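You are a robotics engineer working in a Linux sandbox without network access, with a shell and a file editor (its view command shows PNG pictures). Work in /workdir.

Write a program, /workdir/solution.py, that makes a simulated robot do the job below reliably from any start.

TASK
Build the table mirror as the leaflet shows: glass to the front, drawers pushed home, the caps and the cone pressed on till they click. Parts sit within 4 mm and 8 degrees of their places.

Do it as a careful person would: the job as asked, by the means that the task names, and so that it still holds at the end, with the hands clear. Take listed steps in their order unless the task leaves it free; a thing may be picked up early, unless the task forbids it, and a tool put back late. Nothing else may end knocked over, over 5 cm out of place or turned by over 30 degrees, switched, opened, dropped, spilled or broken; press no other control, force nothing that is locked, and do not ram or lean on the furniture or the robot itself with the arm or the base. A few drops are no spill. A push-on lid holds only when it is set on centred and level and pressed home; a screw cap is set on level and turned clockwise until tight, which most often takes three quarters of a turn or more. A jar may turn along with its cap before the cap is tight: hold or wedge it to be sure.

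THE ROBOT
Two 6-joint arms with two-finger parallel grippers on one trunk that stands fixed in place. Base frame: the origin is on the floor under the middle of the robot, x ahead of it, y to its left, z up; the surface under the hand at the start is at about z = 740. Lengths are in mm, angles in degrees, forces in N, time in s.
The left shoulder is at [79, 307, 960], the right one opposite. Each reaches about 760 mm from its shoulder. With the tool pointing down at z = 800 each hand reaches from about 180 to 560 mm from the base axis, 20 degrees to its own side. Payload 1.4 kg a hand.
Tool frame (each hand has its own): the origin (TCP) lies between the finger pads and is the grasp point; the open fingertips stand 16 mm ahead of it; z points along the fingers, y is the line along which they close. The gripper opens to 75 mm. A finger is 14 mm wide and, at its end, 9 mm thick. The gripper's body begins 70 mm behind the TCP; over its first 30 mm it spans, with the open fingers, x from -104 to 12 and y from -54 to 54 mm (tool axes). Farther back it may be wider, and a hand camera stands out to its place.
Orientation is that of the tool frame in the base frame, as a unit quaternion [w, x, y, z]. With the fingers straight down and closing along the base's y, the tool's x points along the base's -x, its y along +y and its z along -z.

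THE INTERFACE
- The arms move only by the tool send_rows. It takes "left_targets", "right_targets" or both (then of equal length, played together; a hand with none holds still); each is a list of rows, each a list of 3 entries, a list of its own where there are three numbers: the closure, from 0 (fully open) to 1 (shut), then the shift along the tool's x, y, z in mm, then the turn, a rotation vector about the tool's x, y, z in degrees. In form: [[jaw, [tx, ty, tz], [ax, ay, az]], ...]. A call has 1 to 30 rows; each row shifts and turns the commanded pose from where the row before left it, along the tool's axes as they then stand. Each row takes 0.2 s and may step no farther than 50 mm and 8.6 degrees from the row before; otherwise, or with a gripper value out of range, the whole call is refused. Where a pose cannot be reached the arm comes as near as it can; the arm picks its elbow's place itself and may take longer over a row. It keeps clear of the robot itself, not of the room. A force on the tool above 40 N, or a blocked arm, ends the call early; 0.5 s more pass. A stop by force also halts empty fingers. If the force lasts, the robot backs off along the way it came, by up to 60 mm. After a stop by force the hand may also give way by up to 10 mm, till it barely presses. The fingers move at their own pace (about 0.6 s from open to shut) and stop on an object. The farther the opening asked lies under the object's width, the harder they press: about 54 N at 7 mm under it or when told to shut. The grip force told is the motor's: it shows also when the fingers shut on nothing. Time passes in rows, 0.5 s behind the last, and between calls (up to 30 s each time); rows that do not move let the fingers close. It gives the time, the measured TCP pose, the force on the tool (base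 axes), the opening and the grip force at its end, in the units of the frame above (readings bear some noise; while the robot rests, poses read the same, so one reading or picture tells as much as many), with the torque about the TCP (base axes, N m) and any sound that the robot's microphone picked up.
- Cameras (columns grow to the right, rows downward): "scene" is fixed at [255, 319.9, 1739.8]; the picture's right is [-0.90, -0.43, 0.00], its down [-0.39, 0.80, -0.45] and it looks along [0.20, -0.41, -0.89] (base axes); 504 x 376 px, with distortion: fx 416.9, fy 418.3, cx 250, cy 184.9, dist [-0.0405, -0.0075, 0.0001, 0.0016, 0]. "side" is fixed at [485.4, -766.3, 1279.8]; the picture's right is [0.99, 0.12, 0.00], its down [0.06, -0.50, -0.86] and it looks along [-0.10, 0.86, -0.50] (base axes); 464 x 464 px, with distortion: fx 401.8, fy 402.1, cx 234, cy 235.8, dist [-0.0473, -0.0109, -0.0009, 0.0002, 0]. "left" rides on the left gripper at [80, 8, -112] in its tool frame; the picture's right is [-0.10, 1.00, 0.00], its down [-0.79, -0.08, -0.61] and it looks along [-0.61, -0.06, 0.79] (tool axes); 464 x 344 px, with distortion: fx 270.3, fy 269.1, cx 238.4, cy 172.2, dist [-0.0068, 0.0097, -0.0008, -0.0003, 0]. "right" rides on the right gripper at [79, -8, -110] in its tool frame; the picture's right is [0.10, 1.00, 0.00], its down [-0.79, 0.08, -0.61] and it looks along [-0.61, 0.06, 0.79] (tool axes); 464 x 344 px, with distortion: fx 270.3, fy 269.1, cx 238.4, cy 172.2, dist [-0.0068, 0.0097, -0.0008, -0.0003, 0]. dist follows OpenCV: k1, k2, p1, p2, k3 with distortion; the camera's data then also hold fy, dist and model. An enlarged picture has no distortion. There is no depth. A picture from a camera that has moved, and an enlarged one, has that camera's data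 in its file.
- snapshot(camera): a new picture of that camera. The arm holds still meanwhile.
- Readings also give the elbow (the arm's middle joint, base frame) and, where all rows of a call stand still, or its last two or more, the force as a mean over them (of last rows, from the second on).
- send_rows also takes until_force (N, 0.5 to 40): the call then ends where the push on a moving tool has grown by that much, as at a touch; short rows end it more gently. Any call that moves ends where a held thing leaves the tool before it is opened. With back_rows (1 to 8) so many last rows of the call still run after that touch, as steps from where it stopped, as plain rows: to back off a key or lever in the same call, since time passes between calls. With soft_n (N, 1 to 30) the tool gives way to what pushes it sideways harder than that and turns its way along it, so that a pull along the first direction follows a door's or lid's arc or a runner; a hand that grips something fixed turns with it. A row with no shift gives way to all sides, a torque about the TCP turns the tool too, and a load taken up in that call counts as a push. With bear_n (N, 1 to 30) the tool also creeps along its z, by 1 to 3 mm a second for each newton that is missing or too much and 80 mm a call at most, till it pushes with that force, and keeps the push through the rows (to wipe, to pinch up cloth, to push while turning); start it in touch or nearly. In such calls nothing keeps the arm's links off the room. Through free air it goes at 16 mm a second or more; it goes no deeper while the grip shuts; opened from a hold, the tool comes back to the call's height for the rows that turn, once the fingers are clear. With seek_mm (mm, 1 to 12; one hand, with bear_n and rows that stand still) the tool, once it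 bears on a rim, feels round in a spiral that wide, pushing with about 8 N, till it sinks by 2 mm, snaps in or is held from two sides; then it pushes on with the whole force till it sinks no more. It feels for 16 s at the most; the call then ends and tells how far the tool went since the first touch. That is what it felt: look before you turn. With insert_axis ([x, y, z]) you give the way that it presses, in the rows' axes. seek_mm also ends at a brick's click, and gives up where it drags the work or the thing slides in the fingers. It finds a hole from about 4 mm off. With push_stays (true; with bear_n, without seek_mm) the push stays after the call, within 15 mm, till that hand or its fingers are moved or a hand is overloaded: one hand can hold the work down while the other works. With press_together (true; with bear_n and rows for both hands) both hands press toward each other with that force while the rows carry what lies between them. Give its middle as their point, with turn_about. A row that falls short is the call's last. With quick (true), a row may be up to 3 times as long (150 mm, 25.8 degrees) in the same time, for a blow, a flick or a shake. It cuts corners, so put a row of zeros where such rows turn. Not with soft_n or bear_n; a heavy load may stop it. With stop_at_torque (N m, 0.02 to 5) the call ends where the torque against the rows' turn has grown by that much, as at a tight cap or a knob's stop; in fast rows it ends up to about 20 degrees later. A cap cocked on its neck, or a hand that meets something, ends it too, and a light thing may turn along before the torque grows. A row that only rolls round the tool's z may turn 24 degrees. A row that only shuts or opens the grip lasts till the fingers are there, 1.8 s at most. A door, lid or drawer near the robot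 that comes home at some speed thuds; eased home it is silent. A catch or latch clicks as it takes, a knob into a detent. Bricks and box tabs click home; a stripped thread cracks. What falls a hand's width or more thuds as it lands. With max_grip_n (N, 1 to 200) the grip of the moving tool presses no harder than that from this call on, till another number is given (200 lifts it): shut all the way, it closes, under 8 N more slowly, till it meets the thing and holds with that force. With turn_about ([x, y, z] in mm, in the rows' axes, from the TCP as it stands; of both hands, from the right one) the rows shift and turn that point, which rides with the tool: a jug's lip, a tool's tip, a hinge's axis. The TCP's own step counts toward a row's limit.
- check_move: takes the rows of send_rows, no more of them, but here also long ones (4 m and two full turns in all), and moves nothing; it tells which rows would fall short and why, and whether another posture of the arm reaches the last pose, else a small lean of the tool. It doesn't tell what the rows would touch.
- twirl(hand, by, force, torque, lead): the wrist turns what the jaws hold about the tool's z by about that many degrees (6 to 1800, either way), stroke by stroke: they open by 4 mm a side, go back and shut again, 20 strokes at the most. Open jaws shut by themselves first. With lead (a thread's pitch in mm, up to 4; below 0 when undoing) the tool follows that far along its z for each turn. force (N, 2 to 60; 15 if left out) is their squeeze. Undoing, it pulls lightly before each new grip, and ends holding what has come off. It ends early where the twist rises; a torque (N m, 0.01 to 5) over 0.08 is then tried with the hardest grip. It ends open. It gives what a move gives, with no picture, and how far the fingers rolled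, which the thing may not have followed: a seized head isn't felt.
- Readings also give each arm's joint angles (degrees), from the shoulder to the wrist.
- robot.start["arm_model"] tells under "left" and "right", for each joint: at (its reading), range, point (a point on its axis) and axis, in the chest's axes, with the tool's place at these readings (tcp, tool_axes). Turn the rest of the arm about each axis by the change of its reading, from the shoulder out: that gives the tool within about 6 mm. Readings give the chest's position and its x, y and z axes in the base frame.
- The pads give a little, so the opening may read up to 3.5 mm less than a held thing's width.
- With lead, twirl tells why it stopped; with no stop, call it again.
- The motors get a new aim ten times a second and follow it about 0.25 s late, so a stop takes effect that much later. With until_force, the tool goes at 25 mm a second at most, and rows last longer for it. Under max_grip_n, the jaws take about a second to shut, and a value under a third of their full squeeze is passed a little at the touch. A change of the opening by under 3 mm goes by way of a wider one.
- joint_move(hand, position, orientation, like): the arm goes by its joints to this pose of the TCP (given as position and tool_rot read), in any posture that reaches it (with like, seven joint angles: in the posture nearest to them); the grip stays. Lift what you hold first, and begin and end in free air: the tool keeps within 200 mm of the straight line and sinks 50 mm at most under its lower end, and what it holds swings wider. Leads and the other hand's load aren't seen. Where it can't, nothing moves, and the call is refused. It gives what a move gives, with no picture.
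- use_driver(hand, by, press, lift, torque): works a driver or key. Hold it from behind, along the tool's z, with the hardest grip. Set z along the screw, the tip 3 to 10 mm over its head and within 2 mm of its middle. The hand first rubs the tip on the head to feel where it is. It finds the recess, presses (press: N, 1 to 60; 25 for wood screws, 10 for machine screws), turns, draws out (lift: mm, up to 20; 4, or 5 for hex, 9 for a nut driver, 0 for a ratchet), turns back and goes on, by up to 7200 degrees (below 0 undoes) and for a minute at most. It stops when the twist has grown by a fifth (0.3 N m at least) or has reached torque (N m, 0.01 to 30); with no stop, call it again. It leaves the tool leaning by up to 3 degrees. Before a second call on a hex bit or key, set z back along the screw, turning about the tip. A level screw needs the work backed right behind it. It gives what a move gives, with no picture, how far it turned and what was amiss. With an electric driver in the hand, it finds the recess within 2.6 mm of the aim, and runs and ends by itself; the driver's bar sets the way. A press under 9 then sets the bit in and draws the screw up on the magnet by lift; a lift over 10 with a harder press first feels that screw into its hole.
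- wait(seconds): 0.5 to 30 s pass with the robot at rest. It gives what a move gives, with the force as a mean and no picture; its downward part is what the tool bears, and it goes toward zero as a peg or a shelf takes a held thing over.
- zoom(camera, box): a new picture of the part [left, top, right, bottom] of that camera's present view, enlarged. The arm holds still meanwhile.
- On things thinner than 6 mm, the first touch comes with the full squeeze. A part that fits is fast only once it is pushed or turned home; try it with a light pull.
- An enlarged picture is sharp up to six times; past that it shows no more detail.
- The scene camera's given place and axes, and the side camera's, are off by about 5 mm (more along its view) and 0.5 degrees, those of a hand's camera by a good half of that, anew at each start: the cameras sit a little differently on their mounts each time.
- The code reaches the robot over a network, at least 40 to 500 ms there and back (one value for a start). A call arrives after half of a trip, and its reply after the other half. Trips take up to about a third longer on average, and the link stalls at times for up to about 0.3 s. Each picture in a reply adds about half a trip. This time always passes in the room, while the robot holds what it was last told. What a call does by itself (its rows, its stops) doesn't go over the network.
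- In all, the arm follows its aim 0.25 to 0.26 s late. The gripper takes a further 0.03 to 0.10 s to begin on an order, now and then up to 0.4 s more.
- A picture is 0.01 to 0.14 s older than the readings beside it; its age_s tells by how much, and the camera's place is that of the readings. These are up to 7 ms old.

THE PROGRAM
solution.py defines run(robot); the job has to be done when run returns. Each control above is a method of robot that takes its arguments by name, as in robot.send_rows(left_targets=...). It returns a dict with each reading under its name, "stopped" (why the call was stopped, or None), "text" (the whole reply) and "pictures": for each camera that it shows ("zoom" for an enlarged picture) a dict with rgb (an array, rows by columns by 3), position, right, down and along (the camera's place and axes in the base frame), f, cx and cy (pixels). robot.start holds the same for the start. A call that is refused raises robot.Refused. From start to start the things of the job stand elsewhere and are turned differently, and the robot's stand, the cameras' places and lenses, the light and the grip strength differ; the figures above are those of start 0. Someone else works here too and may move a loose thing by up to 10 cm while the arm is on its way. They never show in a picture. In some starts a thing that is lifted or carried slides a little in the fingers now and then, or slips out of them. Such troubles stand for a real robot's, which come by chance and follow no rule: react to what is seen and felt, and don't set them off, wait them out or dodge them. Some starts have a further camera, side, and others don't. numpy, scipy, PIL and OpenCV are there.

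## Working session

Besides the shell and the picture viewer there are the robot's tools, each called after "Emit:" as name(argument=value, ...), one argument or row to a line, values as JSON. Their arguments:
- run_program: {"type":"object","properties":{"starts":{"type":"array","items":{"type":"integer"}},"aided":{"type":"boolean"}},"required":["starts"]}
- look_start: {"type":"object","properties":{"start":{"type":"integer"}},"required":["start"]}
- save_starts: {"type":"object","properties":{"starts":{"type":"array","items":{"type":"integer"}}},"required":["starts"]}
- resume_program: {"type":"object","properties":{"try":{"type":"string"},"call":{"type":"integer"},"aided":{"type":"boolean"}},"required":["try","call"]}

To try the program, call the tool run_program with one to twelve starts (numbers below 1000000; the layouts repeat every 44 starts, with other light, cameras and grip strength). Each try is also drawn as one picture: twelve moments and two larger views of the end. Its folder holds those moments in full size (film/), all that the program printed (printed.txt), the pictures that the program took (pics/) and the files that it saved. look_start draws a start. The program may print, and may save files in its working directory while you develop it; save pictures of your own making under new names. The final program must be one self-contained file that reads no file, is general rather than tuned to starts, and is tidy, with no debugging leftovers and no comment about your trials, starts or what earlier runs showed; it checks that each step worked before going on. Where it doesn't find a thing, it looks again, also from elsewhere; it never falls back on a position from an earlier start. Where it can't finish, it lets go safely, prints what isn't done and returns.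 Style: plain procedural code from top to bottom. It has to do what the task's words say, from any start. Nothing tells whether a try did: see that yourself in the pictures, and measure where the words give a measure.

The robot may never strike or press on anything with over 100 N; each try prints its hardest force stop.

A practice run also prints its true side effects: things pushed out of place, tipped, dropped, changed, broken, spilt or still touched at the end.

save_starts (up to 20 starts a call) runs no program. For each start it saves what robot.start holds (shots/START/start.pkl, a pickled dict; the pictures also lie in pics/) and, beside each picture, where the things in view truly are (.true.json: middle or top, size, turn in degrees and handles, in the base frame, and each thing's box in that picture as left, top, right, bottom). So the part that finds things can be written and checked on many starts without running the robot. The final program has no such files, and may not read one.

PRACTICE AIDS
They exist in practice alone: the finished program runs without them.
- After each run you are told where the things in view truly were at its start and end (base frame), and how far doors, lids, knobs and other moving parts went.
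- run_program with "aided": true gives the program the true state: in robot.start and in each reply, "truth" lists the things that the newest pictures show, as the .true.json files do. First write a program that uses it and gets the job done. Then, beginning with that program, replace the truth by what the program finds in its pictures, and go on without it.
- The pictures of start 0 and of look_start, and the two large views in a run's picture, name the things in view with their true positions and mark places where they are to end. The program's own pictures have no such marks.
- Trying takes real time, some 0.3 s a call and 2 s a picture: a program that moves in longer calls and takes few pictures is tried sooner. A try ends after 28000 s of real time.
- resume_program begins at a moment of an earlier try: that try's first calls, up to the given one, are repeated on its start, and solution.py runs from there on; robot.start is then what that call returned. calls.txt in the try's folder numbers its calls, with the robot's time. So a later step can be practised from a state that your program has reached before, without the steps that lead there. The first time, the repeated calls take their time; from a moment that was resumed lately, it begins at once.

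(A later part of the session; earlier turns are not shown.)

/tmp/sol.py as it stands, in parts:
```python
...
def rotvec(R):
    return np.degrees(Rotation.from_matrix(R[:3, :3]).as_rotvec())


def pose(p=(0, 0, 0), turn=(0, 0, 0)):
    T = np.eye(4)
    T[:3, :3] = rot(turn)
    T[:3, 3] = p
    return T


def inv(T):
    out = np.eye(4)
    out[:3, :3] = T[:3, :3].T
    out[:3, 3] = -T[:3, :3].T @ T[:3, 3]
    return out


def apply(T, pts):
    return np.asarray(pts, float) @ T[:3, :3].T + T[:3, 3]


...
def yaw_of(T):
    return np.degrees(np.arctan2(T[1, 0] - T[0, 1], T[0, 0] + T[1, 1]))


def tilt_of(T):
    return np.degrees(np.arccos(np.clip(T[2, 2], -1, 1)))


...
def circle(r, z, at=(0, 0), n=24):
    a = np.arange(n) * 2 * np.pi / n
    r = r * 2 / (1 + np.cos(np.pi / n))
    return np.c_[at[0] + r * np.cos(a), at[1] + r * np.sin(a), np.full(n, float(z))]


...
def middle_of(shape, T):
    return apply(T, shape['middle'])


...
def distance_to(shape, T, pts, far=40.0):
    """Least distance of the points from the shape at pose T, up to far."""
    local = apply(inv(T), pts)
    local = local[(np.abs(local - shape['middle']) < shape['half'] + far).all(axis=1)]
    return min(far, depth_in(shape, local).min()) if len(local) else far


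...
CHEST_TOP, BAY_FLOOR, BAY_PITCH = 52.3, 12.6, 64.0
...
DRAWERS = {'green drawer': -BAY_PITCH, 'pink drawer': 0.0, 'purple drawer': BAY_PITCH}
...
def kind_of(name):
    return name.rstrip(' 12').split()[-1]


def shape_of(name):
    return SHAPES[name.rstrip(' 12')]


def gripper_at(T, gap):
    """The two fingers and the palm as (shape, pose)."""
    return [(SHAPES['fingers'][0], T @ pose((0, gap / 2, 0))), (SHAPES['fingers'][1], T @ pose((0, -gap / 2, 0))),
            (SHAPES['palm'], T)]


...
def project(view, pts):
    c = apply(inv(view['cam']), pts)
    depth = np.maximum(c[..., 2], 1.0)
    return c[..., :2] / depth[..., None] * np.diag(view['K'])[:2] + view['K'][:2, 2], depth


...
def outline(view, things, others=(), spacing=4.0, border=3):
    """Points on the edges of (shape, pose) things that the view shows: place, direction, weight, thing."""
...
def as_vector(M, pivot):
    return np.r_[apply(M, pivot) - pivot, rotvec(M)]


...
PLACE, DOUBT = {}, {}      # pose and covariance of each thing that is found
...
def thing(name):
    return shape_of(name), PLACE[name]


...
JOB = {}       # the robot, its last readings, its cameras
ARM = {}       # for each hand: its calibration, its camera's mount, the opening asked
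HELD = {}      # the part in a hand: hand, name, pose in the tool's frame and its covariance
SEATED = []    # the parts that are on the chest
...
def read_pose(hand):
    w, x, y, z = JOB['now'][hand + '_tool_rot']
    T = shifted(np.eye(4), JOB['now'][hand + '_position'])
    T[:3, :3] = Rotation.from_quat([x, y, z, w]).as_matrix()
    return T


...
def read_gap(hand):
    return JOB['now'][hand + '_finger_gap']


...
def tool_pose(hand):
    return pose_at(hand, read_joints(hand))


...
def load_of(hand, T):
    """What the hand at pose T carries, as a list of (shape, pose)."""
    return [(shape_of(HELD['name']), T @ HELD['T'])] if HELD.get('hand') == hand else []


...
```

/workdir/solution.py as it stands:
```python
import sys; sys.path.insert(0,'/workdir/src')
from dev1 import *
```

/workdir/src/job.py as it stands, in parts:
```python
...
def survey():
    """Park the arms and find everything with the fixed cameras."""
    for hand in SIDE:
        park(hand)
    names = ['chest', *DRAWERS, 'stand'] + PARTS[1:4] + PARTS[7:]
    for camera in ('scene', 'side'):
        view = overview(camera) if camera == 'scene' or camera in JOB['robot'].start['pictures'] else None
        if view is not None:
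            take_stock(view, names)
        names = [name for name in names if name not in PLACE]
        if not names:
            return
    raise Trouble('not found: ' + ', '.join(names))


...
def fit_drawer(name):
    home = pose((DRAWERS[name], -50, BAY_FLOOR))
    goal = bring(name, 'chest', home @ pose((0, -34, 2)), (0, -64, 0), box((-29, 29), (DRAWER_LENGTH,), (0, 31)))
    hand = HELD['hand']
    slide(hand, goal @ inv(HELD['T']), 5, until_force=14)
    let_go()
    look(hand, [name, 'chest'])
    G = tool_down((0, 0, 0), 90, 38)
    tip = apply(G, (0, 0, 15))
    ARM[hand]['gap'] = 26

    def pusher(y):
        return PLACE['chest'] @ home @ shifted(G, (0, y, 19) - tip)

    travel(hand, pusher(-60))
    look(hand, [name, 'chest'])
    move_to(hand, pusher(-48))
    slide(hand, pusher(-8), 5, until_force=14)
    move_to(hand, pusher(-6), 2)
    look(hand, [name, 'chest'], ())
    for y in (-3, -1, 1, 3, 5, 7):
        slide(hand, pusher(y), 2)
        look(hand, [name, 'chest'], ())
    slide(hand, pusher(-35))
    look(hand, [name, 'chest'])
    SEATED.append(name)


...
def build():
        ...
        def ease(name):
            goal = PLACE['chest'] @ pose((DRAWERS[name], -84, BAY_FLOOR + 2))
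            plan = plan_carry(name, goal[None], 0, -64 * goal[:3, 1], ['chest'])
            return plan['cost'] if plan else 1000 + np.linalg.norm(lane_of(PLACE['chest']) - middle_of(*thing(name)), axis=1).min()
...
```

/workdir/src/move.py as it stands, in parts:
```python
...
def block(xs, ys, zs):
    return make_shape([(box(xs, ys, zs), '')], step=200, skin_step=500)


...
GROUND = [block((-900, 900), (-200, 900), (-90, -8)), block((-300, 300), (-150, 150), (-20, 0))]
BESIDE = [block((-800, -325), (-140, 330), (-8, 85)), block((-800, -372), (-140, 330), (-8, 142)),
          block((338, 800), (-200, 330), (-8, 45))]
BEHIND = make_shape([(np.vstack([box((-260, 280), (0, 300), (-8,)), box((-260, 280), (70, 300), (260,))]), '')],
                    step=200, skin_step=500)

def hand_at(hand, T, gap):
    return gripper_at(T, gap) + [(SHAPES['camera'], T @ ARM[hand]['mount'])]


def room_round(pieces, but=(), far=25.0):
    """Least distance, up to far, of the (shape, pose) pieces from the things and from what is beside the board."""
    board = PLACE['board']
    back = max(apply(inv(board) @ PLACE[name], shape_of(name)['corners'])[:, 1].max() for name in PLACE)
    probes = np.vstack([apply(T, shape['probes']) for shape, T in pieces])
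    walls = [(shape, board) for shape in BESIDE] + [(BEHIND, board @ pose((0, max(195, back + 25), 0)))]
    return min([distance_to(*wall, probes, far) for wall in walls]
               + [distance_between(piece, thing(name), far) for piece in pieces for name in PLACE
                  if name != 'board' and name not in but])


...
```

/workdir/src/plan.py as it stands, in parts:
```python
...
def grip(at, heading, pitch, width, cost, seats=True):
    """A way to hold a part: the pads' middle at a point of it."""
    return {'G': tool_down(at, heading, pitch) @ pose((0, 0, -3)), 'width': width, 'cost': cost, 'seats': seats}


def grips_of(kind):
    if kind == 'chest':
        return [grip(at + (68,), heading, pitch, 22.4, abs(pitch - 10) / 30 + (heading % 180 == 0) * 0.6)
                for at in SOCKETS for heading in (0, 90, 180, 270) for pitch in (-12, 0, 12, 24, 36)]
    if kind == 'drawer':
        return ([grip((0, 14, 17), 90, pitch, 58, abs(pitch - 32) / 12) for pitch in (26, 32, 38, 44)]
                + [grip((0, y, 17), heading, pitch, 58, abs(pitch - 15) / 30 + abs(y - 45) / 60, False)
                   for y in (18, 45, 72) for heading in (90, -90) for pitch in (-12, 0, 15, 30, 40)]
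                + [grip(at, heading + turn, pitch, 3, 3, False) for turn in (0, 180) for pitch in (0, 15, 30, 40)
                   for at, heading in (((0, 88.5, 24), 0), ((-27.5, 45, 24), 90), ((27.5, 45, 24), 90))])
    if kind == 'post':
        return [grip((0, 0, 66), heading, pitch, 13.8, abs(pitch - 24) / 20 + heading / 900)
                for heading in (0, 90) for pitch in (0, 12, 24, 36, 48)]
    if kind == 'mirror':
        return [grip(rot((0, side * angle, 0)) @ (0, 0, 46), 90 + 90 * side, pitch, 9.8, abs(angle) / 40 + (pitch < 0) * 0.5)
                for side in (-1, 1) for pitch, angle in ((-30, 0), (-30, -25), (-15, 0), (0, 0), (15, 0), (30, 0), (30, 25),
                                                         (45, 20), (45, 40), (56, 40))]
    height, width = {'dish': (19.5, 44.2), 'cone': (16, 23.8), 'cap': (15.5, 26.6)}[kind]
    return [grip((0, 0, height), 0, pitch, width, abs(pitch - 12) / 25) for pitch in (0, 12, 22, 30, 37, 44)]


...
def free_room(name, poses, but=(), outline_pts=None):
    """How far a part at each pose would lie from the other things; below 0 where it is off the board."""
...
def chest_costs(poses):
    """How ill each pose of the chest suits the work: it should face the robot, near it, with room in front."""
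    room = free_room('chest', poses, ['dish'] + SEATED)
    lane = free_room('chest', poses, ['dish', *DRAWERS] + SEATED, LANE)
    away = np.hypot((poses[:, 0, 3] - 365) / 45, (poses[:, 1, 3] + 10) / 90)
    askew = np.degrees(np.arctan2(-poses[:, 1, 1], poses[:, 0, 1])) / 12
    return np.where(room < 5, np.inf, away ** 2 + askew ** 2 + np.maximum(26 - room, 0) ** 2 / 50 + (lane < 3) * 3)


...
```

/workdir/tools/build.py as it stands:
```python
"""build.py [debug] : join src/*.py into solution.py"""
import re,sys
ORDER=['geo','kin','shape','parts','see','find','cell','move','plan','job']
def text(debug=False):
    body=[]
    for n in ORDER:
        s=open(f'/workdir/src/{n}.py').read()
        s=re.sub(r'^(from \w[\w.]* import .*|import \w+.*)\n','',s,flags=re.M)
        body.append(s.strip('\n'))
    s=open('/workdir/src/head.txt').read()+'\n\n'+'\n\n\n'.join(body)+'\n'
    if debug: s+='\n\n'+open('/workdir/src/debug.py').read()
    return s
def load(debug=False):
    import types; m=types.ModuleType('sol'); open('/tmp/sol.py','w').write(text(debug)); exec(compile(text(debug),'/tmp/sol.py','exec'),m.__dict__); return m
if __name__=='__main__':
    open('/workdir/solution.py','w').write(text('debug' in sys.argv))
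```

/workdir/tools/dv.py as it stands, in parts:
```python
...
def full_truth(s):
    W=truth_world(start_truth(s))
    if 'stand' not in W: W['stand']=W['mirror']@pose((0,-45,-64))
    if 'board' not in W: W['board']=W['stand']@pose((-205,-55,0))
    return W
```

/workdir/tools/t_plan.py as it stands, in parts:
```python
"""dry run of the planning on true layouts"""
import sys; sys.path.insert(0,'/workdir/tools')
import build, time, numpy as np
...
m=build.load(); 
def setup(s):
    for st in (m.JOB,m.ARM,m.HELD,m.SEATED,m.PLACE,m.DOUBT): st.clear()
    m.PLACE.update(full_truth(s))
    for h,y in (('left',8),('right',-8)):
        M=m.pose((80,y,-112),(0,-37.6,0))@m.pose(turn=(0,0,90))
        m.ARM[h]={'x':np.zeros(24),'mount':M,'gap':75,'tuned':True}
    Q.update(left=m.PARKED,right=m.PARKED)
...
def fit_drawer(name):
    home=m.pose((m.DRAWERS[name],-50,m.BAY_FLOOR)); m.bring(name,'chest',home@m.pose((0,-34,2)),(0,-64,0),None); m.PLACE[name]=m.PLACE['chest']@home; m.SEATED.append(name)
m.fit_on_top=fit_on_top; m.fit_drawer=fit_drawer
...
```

```bash
cd /workdir && python3 - <<'E'
s=open('/workdir/src/move.py').read()
a=s.index("    board = PLACE['board']\n    back ="); b=s.index("    return min([distance_to(*wall")
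s=s[:a]+"""    probes = np.vstack([apply(T, shape['probes']) for shape, T in pieces])
    left, back = JOB['elbow room']
    walls = [(LEFT_OF[0], (left, 0, 0)), (LEFT_OF[1], (left, 0, 0)), (RIGHT_OF, (335, 0, 0)), (BEHIND, (0, back, 0))]
"""+s[b:].replace("distance_to(*wall, probes, far) for wall in walls","distance_to(shape, PLACE['board'] @ pose(at), probes, far) + 4 for shape, at in walls")
s=s.replace("""BESIDE = [block((-800, -325), (-140, 330), (-8, 85)), block((-800, -372), (-140, 330), (-8, 142)),
          block((338, 800), (-200, 330), (-8, 45))]""","""LEFT_OF = [block((-400, 0), (-140, 330), (-8, 85)), block((-400, -50), (-140, 330), (-8, 142))]
RIGHT_OF = block((0, 400), (-200, 330), (-8, 45))""")
s=s.replace('''def hand_at(''','''def note_elbow_room():
    """The table is bare as far out as a part lies on it, and a little farther."""
    pts = np.vstack([apply(inv(PLACE['board']) @ PLACE[name], shape_of(name)['corners']) for name in PLACE if name != 'board'])
    left, back = JOB.get('elbow room', (-325, 195))
    JOB['elbow room'] = min(left, pts[:, 0].min() - 34), max(back, pts[:, 1].max() + 25)


def hand_at(''')
open('/workdir/src/move.py','w').write(s)
s=open('/workdir/src/plan.py').read()
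s=s.replace("grip((0, 14, 17), 90","grip((0, 12, 17), 90")
s=s.replace("""    room = free_room('chest', poses, ['dish'] + SEATED)
""","""    room = free_room('chest', poses, ['dish'] + SEATED)
    by_drawers = free_room('chest', poses, [name for name in PLACE if name not in DRAWERS] + SEATED)
""").replace("np.maximum(26 - room, 0) ** 2 / 50 + (lane < 3) * 3)","(lane < 3) * 3\n                    + np.maximum(22 - room, 0) ** 2 / 40 + np.maximum(45 - by_drawers, 0) ** 2 / 100)")
open('/workdir/src/plan.py','w').write(s)
s=open('/workdir/src/job.py').read()
s=s.replace("pose((0, -34, 2)), (0, -64, 0)","pose((0, -38, 2)), (0, -60, 0)").replace("-84, BAY_FLOOR + 2","-88, BAY_FLOOR + 2").replace("-64 * goal","-60 * goal")
s=s.replace("""            take_stock(view, names)
""","""            take_stock(view, names)
            note_elbow_room()
""")
open('/workdir/src/job.py','w').write(s)
s=open('/workdir/tools/t_plan.py').read()
s=s.replace("m.PLACE.update(full_truth(s))","m.PLACE.update(full_truth(s)); m.note_elbow_room()").replace("m.pose((0,-34,2)),(0,-64,0)","m.pose((0,-38,2)),(0,-60,0)")
open('/workdir/tools/t_plan.py','w').write(s)
E
cat > src/debug.py <<'E'
# ================================================================ development only
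import pickle as _pk, time as _time, os as _os, traceback as _tb, zlib as _zl
np.set_printoptions(precision=1, suppress=True, linewidth=220)
_D = {'n': 0, 'log': None, 'rec': None, 'truth': {}, 'looks': 0, 't0': _time.time(), 'views': [], 'depth': 0}


def _say(*a):
    if _D['log'] is None:
        _D['log'] = open('debug.txt', 'w')
    print(f"[{_D['n']}]", *a, file=_D['log'], flush=True)


def _truth_of(name):
    key = {'chest': 'chest', 'mirror': 'round', 'drawer': name.split()[0] + ' mini', 'post': 'mirror post', 'cap': 'post cap',
           'dish': 'dish', 'cone': 'cone', 'stand': 'stand', 'board': 'board'}[kind_of(name)]
    return [t for t in _D.get('last', []) if key in t['name']]


def _rel(name, T):
    """estimate and truth in the chest's frame"""
    if 'chest' not in PLACE and HELD.get('name') != 'chest':
        return ''
    C = PLACE.get('chest', T)
    mid = lambda n, X: apply(X, (0, 0, 37) if n == 'chest' else shape_of(n)['middle'])
    est = mid(name, T)
    if name == 'chest':
        tr = _truth_of(name)
        return f"est {est} y{yaw_of(T):.1f} t{tilt_of(T):.1f}" + (f" true {tr[0]['centre']} y{tr[0]['yaw']} t{tr[0]['tilt']}" if tr else '')
    out = f"inchest {apply(inv(C), T[:3, 3])} r{rotvec(inv(C) @ T)}"
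    tc, tr = _truth_of('chest'), _truth_of(name)
    if tc and tr:
        off = np.array(tc[0]['centre']) - mid('chest', C)
        t = min(tr, key=lambda t: np.linalg.norm(t['centre'] - off - est))
        out += f" err {(est + off - t['centre']) @ C[:3, :3]} ttilt {t.get('tilt')}"
    return out


_command = command
def command(control, **kw):
    _D['n'] += 1
    r = _command(control, **kw)
    if _D['rec'] is None:
        _D['rec'] = open('replies.pkl', 'wb') if not _os.environ.get('REPLAY') else False
        if _D['rec']:
            _pk.dump(JOB['robot'].start, _D['rec'])
    if _D['rec']:
        slim = dict(r, pictures={c: dict(p, rgb=cv2.imencode('.png', p['rgb'])[1]) for c, p in r.get('pictures', {}).items()})
        _pk.dump((control, kw, slim), _D['rec']); _D['rec'].flush()
    if r.get('truth'):
        _D['last'] = r['truth']
    if control in ('send_rows', 'wait'):
        h = 'left' if 'left_targets' in kw else 'right'
        rows = kw.get(h + '_targets', [])
        opts = {k: v for k, v in kw.items() if 'targets' not in k}
        extra = {k: v for k, v in r.items() if not k.startswith(('left', 'right', 'chest')) and k not in ('text', 'clock', 'pictures', 'truth') and v}
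        net = np.sum([row[1] for row in rows], axis=0) @ read_pose(h)[:3, :3].T if rows else 0
        _say(f"  {h[0]} {len(rows)} d{net} {opts or ''} p{np.array(r[h + '_position'])} F{np.array(r[h + '_force'])} gap {r[h + '_finger_gap']} {extra or ''}")
    return r


_take_view = take_view
def take_view(camera, box=None):
    v = _take_view(camera, box)
    _D['views'].append(v)
    return v


def _overlay(view, things, others, text=''):
    im = view['rgb'][..., ::-1].copy()
    if things:
        pts, _, _, owner = outline(view, things, others, 5)
        for p in project(view, pts)[0]:
            cv2.circle(im, (int(p[0] * 16), int(p[1] * 16)), 8, (0, 255, 255), -1, cv2.LINE_AA, 4)
    cv2.putText(im, text, (3, 14), 0, 0.45, (255, 255, 255), 1)
    return im


_match_room = match_room
def match_room(*a):
    _D['fit'] = _match_room(*a)
    return _D['fit']


_locate = locate
def locate(*a, **k):
    r = _locate(*a, **k)
    _D.setdefault('loc', []).append(f"{r['score']:.2f}({r['share']:.2f},{r['colour']:.2f},{r['amount']:.0f})")
    return r


_look = look
def look(hand, names=(), *a, **k):
    _D['views'], _D['loc'], _D['fit'] = [], [], None
    before, was, held = tool_pose(hand), dict(PLACE), HELD.get('T')
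    t = _time.time()
    found = _look(hand, names, *a, **k)
    T, fit = tool_pose(hand), _D['fit']
    _say(f"LOOK {hand} {list(names)} -> {found} fix {as_vector(T @ inv(before), T[:3, 3])}"
         + (f" match {fit['matched']:.0f}/{fit['amount'].sum():.0f}" if fit else ''), *_D['loc'], f"{_time.time() - t:.1f}s")
    for n in found or []:
        _say(f"   {n} moved {as_vector(PLACE[n] @ inv(was[n]), middle_of(*thing(n)))} {_rel(n, PLACE[n])}")
    if HELD.get('hand') == hand:
        _say(f"   held {HELD['name']} slid {as_vector(HELD['T'] @ inv(held), np.zeros(3))} {_rel(HELD['name'], T @ HELD['T'])}")
    ims = []
    for v in _D['views']:
        v['cam'] = T @ ARM[hand]['mount']
        ims.append(_overlay(v, [thing(n) for n in PLACE] + load_of(hand, T), [p + (1.0,) for p in gripper_at(T, read_gap(hand))],
                            f"{_D['n']} {list(names)}"))
    _os.makedirs('dbg', exist_ok=True)
    cv2.imwrite(f"dbg/{_D['n']:04d}.jpg", np.hstack(ims), [1, 90])
    return found


_take_stock = take_stock
def take_stock(view, names):
    _D['loc'] = []
    r = _take_stock(view, names)
    _say('STOCK missing', [n for n in names if n not in PLACE], '; '.join(f"{n} {_rel(n, PLACE[n])}" for n in PLACE if n in ('chest', *SEATED)))
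    _os.makedirs('dbg', exist_ok=True)
    cv2.imwrite(f"dbg/{_D['n']:04d}s.jpg", _overlay(view, [thing(n) for n in PLACE], []), [1, 90])
    return r


def _traced(name):
    inner = globals()[name]
    def outer(*a, **k):
        _say(name.upper(), *[x for x in a if isinstance(x, str)],
             *[f"{x['hand']} pitch {np.degrees(np.arccos(-x['way']['G'][2, 2])):.0f} w {x['way']['width']} cost {x['cost']:.1f}"
               for x in a if isinstance(x, dict) and 'way' in x], f"t={_time.time() - _D['t0']:.0f}")
        try:
            return inner(*a, **k)
        except Trouble as e:
            if not getattr(e, 'said', False):
                _say('TROUBLE', e); e.said = True
            raise
    globals()[name] = outer


for _n in ('survey', 'calibrate', 'take', 'line_up', 'let_go', 'put_down', 'set_chest', 'fit_drawer', 'fit_on_top', 'fetch', 'recover', 'inspect'):
    if _n in globals():
        _traced(_n)

_run = run
def run(robot):
    try:
        _run(robot)
    except Exception:
        _say(_tb.format_exc())
        raise
    _say(f"END t={_time.time() - _D['t0']:.0f} cpu={_time.process_time():.0f}")
E
cat > tools/replay.py <<'E'
"""replay.py RUN_DIR : run the present sources on the recorded replies (output in /tmp/replay); import and use replay(dir, stop=N) to halt at call N"""
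import sys,os,pickle,cv2; sys.path.insert(0,'/workdir/tools')
import build
class Halt(BaseException): pass
class Fake:
    class Refused(Exception): pass
    def __init__(s,d,stop): s.f=open(d+'/replies.pkl','rb'); s.start=pickle.load(s.f); s.n=0; s.stop=stop
    def __getattr__(s,name):
        def f(**kw):
            if s.n>=s.stop: raise Halt('stop')
            try: c,k,r=pickle.load(s.f)
            except EOFError: raise Halt('end of record')
            s.n+=1
            if c!=name or set(k)!=set(kw): raise Halt(f'diverged at {s.n}: {c} {list(k)} vs {name} {list(kw)}')
            for p in r['pictures'].values(): p['rgb']=cv2.imdecode(p['rgb'],1)
            return r
        return f
def replay(d,stop=10**9,old=False,patch=None):
    d=os.path.abspath(d); os.environ['REPLAY']='1'; os.makedirs('/tmp/replay',exist_ok=True)
    if old:
        import types; m=types.ModuleType('sol'); exec(compile(open(d+'/solution.py').read(),d+'/solution.py','exec'),m.__dict__)
    else: m=build.load(True)
    os.chdir('/tmp/replay'); r=Fake(d,stop)
    if patch: patch(m)
    try: m.run(r)
    except Halt as e: print(e)
    return m,r
if __name__=='__main__': replay(sys.argv[1])
E
export OMP_NUM_THREADS=1; (timeout 560 python3 tools/t_plan.py 0 2 18 > /tmp/a.txt 2>&1 &  timeout 560 python3 tools/t_plan.py 11 16 5 > /tmp/b.txt 2>&1; wait); cat /tmp/a.txt /tmp/b.txt; python3 tools/build.py debug; wc solution.py
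```

```text
0 dish:Lp12c1 ches:Rp12c1 @(382,-70,-89) gree:Lp32c0 purp:Lp32c1 pink:Lp44c3 cone:Rp12c0 dish:Lp12c0 post:Rp24c0 post:Rp24c0 mirr:Rp30l9c2 cap :Rp44c2 cap :Rp12c0 14s
2 ches:Lp12c0 @(389,-0,-93) pink:Lp32c0 purp:Lp44c2 gree:Lp44c2 cone:Rp12c0 dish:Lp44c2 post:Rp24c0 post:Rp24c0 mirr:Rp30l5c1 cap :Lp12c2 cap :Rp12c0 10s
18 ches:Lp12c1 @(377,-94,-89) purp:Lp32c0 gree:Lp32c0 pink:Lp32c6 cone:Rp12c0 dish:Rp37c1 post:Rp24c0 post:Rp24c0 mirr:Rp15l5c2 cap :Rp44c2 cap :Rp12c0 10s
11 ches:Lp0c8 @(441,-11,-92) pink:Lp32c0 gree:Lp44c2 purp:Lp44c3 cone:Rp12c0 dish:Rp30c1 post:Rp36c1 post:Rp24c0 mirr:Rp30l12c4 cap :Rp37c1 cap :Rp22c0 10s
16 ches:Rp12c0 @(363,9,-90) pink:Lp32c0 purp:Rp26c3 gree:Lp26c9 cone:Rp12c0 dish:Rp30c3 post:Lp24c0 post:Rp24c0 mirr:Rp30l0c0 cap :Lp12c0 cap :Rp12c0 9s
5 dish:Lp12c1 purp:Rp32c0 gree:Lp26c1 pink:Lp44c3 cone:Rp12c0 dish:Lp12c0 post:Lp24c0 post:Rp24c0 mirr:Rp45l0c0 cap :Lp22c0 cap :Lp22c0 8s
 1900 11315 85881 solution.py
```

```bash
cd /workdir && wc -l src/* tools/* && cat src/head.txt src/geo.py src/kin.py
```

```text
      0 src/__pycache__
    282 src/cell.py
    150 src/debug.py
     63 src/dev0.py
     33 src/dev1.py
    148 src/find.py
     70 src/geo.py
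     10 src/head.txt
    249 src/job.py
     56 src/kin.py
    167 src/move.py
    114 src/parts.py
    200 src/plan.py
    337 src/see.py
    131 src/shape.py
     16 tools/build.py
     41 tools/dv.py
     14 tools/mont.py
      0 tools/old
     13 tools/r1.py
     28 tools/replay.py
     22 tools/t_find.py
     40 tools/t_plan.py
     14 tools/tab.py
   2198 totalwc: src/__pycache__: Is a directory
wc: tools/old: Is a directory
```

```bash
cd /workdir && cat src/shape.py src/parts.py
```

```text
from geo import *
from scipy.spatial import ConvexHull


# ---------------------------------------------------------------- shapes made of convex solids

def box(xs, ys, zs):
    return np.array([(x, y, z) for x in xs for y in ys for z in zs], float)


def circle(r, z, at=(0, 0), n=24):
    a = np.arange(n) * 2 * np.pi / n
    r = r * 2 / (1 + np.cos(np.pi / n))
    return np.c_[at[0] + r * np.cos(a), at[1] + r * np.sin(a), np.full(n, float(z))]


def turned(profile, at=(0, 0), n=24):
    return np.vstack([circle(r, z, at, n) for r, z in profile])


def along_y(pts, height=0.0):
    """Lay a shape that was turned about z along y."""
    return np.c_[pts[:, 0], pts[:, 2], pts[:, 1] + height]


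def quad(xs, ys, zs):
    return box(xs, ys, zs)[[0, 1, 3, 2]]


def hull_of(pts):
    """Faces (as planes), edges (ends and both face normals) and triangles of a convex solid."""
    hull = ConvexHull(pts)
    edges = []
    for i, tri in enumerate(hull.simplices):
        for k, j in enumerate(hull.neighbors[i]):
            if j > i and hull.equations[i, :3] @ hull.equations[j, :3] < 0.99999:
                a, b = np.delete(tri, k)
                edges.append((pts[a], pts[b], hull.equations[i, :3], hull.equations[j, :3]))
    return np.unique(hull.equations.round(6), axis=0), edges, hull


def depth_in(shape, pts):
    """Distance of points from each solid of a shape, below 0 inside (a lower bound outside)."""
    planes = shape['planes']
    return np.maximum.reduceat(pts @ planes[:, :3].T + planes[:, 3], shape['first'], axis=1)


def make_shape(solids, lines=(), step=1.5, skin_step=5.0):
    """A shape from (points, colour) solids and closed lines, given as (points, normal), on their faces."""
    hulls = [hull_of(np.asarray(p, float)) for p, _ in solids]
    shape = {'planes': np.vstack([h[0] for h in hulls]),
             'first': np.cumsum([0] + [len(h[0]) for h in hulls[:-1]]),
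             'solids': [p for p, _ in solids], 'corners': np.vstack([p for p, _ in solids]), 'feet': 0.0}
    colours = np.array([c for _, c in solids])
    edges = [e + (k,) for k, h in enumerate(hulls) for e in h[1]]
    for pts, normal in lines:
        normals = np.broadcast_to(normal, pts.shape)
        edges += [(a, b, n, n, -1) for a, b, n in zip(pts, np.roll(pts, -1, axis=0), normals)]
    rows = []
    for a, b, n1, n2, owner in edges:
        length = np.linalg.norm(b - a)
        n = max(1, round(length / step))
        rows += [np.r_[a + (b - a) * (i + 0.5) / n, (b - a) / length, n1, n2, owner, length / n] for i in range(n)]
    rows = np.array(rows)
    probes = np.vstack([shape['corners'], rows[rows[:, 12] >= 0, :3]])
    shape['probes'] = probes[np.unique(np.round(probes / 5), axis=0, return_index=True)[1]]
    p, n1, n2, owner = rows[:, :3], rows[:, 6:9], rows[:, 9:12], rows[:, 12].astype(int)
    sharp = (np.sum(n1 * n2, axis=1) < 0.8) | (owner < 0)
    alike = colours[owner][:, None] == colours[None, :]
    covered = [((depth_in(shape, p + 0.2 * d) < 0) & alike).any(axis=1) for d in (n1 - n2, n2 - n1, n1 + n2)]
    seam = sharp & (owner >= 0) & (covered[0] | covered[1]) & ~covered[2]
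    shape.update(edge=p[~seam], way=rows[~seam, 3:6], n1=n1[~seam], n2=n2[~seam], sharp=sharp[~seam],
                 length=rows[~seam, 13])
    rng = np.random.default_rng(0)
    skin = []
    for (pts, colour), (_, _, hull) in zip(solids, hulls):
        tri = np.asarray(pts, float)[hull.simplices]
        area = np.linalg.norm(np.cross(tri[:, 1] - tri[:, 0], tri[:, 2] - tri[:, 0]), axis=1) / 2
        n = int(area.sum() / skin_step ** 2) + 1
        pick = np.searchsorted(np.cumsum(area), (np.arange(n) + 0.5) / n * area.sum())
        mix = rng.dirichlet((1, 1, 1), n)
        skin.append((np.einsum('nk,nkd->nd', mix, tri[pick]), hull.equations[pick, :3], np.full(n, colour)))
    p, normal, colour = (np.concatenate(x) for x in zip(*skin))
    outside = depth_in(shape, p + 0.2 * normal).min(axis=1) > 0
    shape.update(skin=p[outside], skin_normal=normal[outside], skin_colour=colour[outside])
    shape['middle'] = (shape['corners'].min(axis=0) + shape['corners'].max(axis=0)) / 2
    shape['half'] = np.ptp(shape['corners'], axis=0) / 2
    shape['radius'] = np.linalg.norm(shape['corners'] - shape['middle'], axis=1).max()
    return shape


def middle_of(shape, T):
    return apply(T, shape['middle'])


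def moved(M, things):
    return [(shape, M @ T) for shape, T in things]


def hidden_by(shape, T, eye, pts, grow):
    """Which points the shape at pose T, grown by some mm, hides from the eye."""
    back = inv(T)
    eye = apply(back, eye)
    rays = apply(back, pts) - eye
    to_middle = shape['middle'] - eye
    reach = np.clip(rays @ to_middle / np.sum(rays * rays, axis=1), 0, 1)
    near = np.linalg.norm(rays * reach[:, None] - to_middle, axis=1) < shape['radius'] + abs(grow)
    out = np.zeros(len(pts), bool)
    if near.any():
        planes = shape['planes']
        slope = rays[near] @ planes[:, :3].T
        slope[np.abs(slope) < 1e-9] = 1e-9
        t = (grow - planes[:, :3] @ eye - planes[:, 3]) / slope
        enter = np.maximum.reduceat(np.where(slope < 0, t, 0), shape['first'], axis=1)
        leave = np.minimum.reduceat(np.where(slope > 0, t, 1), shape['first'], axis=1)
        out[near] = (np.maximum(enter, 0) < np.minimum(leave, 1)).any(axis=1)
    return out


def distance_to(shape, T, pts, far=40.0):
    """Least distance of the points from the shape at pose T, up to far."""
    local = apply(inv(T), pts)
    local = local[(np.abs(local - shape['middle']) < shape['half'] + far).all(axis=1)]
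    return min(far, depth_in(shape, local).min()) if len(local) else far


def distance_between(a, b, far=40.0):
    """Distance between two (shape, pose) things, up to far; below 0 where they overlap."""
    if np.linalg.norm(middle_of(*a) - middle_of(*b)) > a[0]['radius'] + b[0]['radius'] + far:
        return far
    return min(distance_to(*one, apply(other[1], other[0]['probes']), far) for one, other in ((a, b), (b, a)))
from shape import *


# ---------------------------------------------------------------- the parts and the gripper
# Each part's origin is the middle of its foot (a drawer's: of its front's foot; the mirror's: its centre),
# with x to the right and y to the back as seen from its front.

TABLE_Z, FELT_Z = 740.0, 748.0
UP, FRONT = np.array([0, 0, 1.0]), np.array([0, -1.0, 0])
CHEST_TOP, BAY_FLOOR, BAY_PITCH = 52.3, 12.6, 64.0
SOCKETS, RING, PEG = [(-74.0, 26.0), (74.0, 26.0)], (-40.3, -19.8), (50.0, -22.0)
POST_HEIGHT, FORK_DEPTH, TAB_HALF, DRAWER_LENGTH = 107.0, 31.5, 10.8, 90.0
DRAWERS = {'green drawer': -BAY_PITCH, 'pink drawer': 0.0, 'purple drawer': BAY_PITCH}


def square(at, half, zs):
    return box((at[0] - half, at[0] + half), (at[1] - half, at[1] + half), zs)


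def chest_shape():
    solids = [(box((-98, 98), (-50, 50), (9, CHEST_TOP)), 'white'),
              (turned([(3.8, CHEST_TOP), (3.8, CHEST_TOP + 7.5)], PEG, 12), 'white')]
    solids += [(square(at, 11.2, (CHEST_TOP, 74.2)), 'gold') for at in SOCKETS]
    lines = [(quad((x - 30.25, x + 30.25), (-50,), (BAY_FLOOR, 49.6)), FRONT) for x in DRAWERS.values()]
    lines += [(square(at, 8.7, (74.2,))[[0, 1, 3, 2]], UP) for at in SOCKETS]
    outward = circle(1, 0, n=32)
    for radius, facing in ((26.2, outward), (23.3, -outward)):
        lines += [(circle(radius, CHEST_TOP + 4, RING, 32), UP), (circle(radius, CHEST_TOP, RING, 32), facing)]
    return dict(make_shape(solids, lines), feet=9.0)


def drawer_shape(colour):
    tray = np.vstack([box((-28.9, 28.9), (3, 86), (0, 31)), box((-26.8, 26.8), (DRAWER_LENGTH,), (2.5, 31))])
    return make_shape([(box((-29, 29), (0, 3), (0, 34)), colour), (tray, colour),
                       (along_y(turned([(6.8, -15), (6.8, -7.5)], n=16), 17), 'gold'),
                       (along_y(turned([(3.3, -7.5), (3.3, 0)], n=12), 17), 'gold')],
                      [(quad((-26, 26), (3.3, DRAWER_LENGTH - 3), (31,)), UP)], skin_step=4)


def post_shape():
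    fork = POST_HEIGHT - FORK_DEPTH
    tines = [np.vstack([box((-6.9, 6.9), (s * 3.1, s * 6.9), (fork, POST_HEIGHT - 3)),
                        box((-6.9, 6.9), (s * 5.7, s * 6.9), (POST_HEIGHT,))]) for s in (-1, 1)]
    return make_shape([(p, 'gold') for p in [square((0, 0), 6.9, (0, fork))] + tines], step=1.0, skin_step=3)


def mirror_shape():
    tabs = [(box((s * 55, s * 80.5), (-2.35, 2.35), (-TAB_HALF, TAB_HALF)), 'rose') for s in (-1, 1)]
    shape = make_shape([(along_y(turned([(56.6, -4.9), (56.6, 4.9)], n=48)), 'rose')] + tabs,
                       [(along_y(circle(51.1, -4.9, n=48)), FRONT)], skin_step=3)
    glass = (shape['skin'][:, 1] < -4.8) & (np.hypot(shape['skin'][:, 0], shape['skin'][:, 2]) < 52)
    shape['skin_colour'][glass] = ''
    return shape


def stand_shape():
    solids = [(box((-83.7, 83.7), (-62, 62), (0, 3.5)), 'white')]
    for s in (-1, 1):
        xs = (s * 74.2 - 7.8, s * 74.2 + 7.8)
        solids += [(square((s * 40, -45), 13, (3.5, 21.6)), 'wood'), (box(xs, (32.2, 57.8), (3.5, 52)), 'wood'),
                   (box(xs, (32.2, 40.9), (52, 66)), 'wood'), (box(xs, (49.1, 57.8), (52, 66)), 'wood')]
    return make_shape(solids, [(square((s * 40, -45), 9, (21.6,))[[0, 1, 3, 2]], UP) for s in (-1, 1)])


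def finger_shape(side):
    """A finger whose pad lies in y = 0; only its outline is trusted."""
    rings = [box((a, b), (0, side * y), (z,)) for z, a, b, y in (
        (14.6, -2.5, 5, 2.8), (12, -6.9, 7, 2.8), (-4, -19.5, 7.7, 4.4), (-24, -31.4, 8.6, 9.6), (-48, -48, 10, 18.9),
        (-68, -66, 11, 21))]
    heel = box((-102, 11), (0, side * 21), (-68, -52))
    shape = make_shape([(np.vstack(pair), 'black') for pair in zip(rings, rings[1:])] + [(heel, '')], step=1.0)
    near_tip = shape['edge'][:, 2] > -44
    shape.update({key: shape[key][near_tip] for key in ('edge', 'way', 'n1', 'n2', 'length')})
    shape['sharp'] = np.zeros(near_tip.sum(), bool)
    return shape


def all_shapes():
    shapes = {name: drawer_shape(name.split()[0]) for name in DRAWERS}
    shapes.update(
        chest=chest_shape(), post=post_shape(), mirror=mirror_shape(), stand=stand_shape(),
        board=make_shape([(box((-296.8, 296.8), (-146.8, 146.8), (-0.1, 0)), 'felt')], step=3, skin_step=15),
        cap=make_shape([(turned([(13.2, 0), (13.4, 12), (11.4, 17.5), (8.3, 20.2), (2, 22)]), 'white')], step=1, skin_step=2),
        cone=make_shape([(turned([(11.9, 0), (11.9, 8.7), (2.2, 49.5)]), 'yellow')], step=1, skin_step=2),
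        dish=make_shape([(turned([(22.1, 0), (22.1, 16.1)], n=32), 'blue')], [(circle(19, 16.1, n=32), UP)], 1, 3),
        palm=make_shape([(box((-104, 12), (-54, 54), (-100, -67)), ''), (square((-44, 0), 30, (-205, -100)), ''),
                         (box((-14, 85), (-14, 14), (-132, -120)), '')], step=5, skin_step=30),
        camera=make_shape([(square((0, 0), 13, (-26, 0)), '')], step=5),
        fingers=(finger_shape(1), finger_shape(-1)))
    return shapes


SHAPES = all_shapes()


ROUND = ('dish', 'cone', 'cap')
STAND_SEATS = {'mirror': [pose((0, 45, 64))], 'post': [pose((x, -45, 3.5)) for x in (-40, 40)]}
# colour, width and height of the patch that gives a thing away, and the step between the yaws to try
SEARCHED = {'chest': ('white', 100, 45, 15), 'stand': ('white', 110, 4, 15), 'drawer': (None, 60, 18, 15),
            'dish': ('blue', 40, 9, 360), 'cone': ('yellow', 22, 18, 360), 'cap': ('white', 24, 13, 360)}


def kind_of(name):
    return name.rstrip(' 12').split()[-1]


def shape_of(name):
    return SHAPES[name.rstrip(' 12')]


def gripper_at(T, gap):
    """The two fingers and the palm as (shape, pose)."""
    return [(SHAPES['fingers'][0], T @ pose((0, gap / 2, 0))), (SHAPES['fingers'][1], T @ pose((0, -gap / 2, 0))),
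            (SHAPES['palm'], T)]
```

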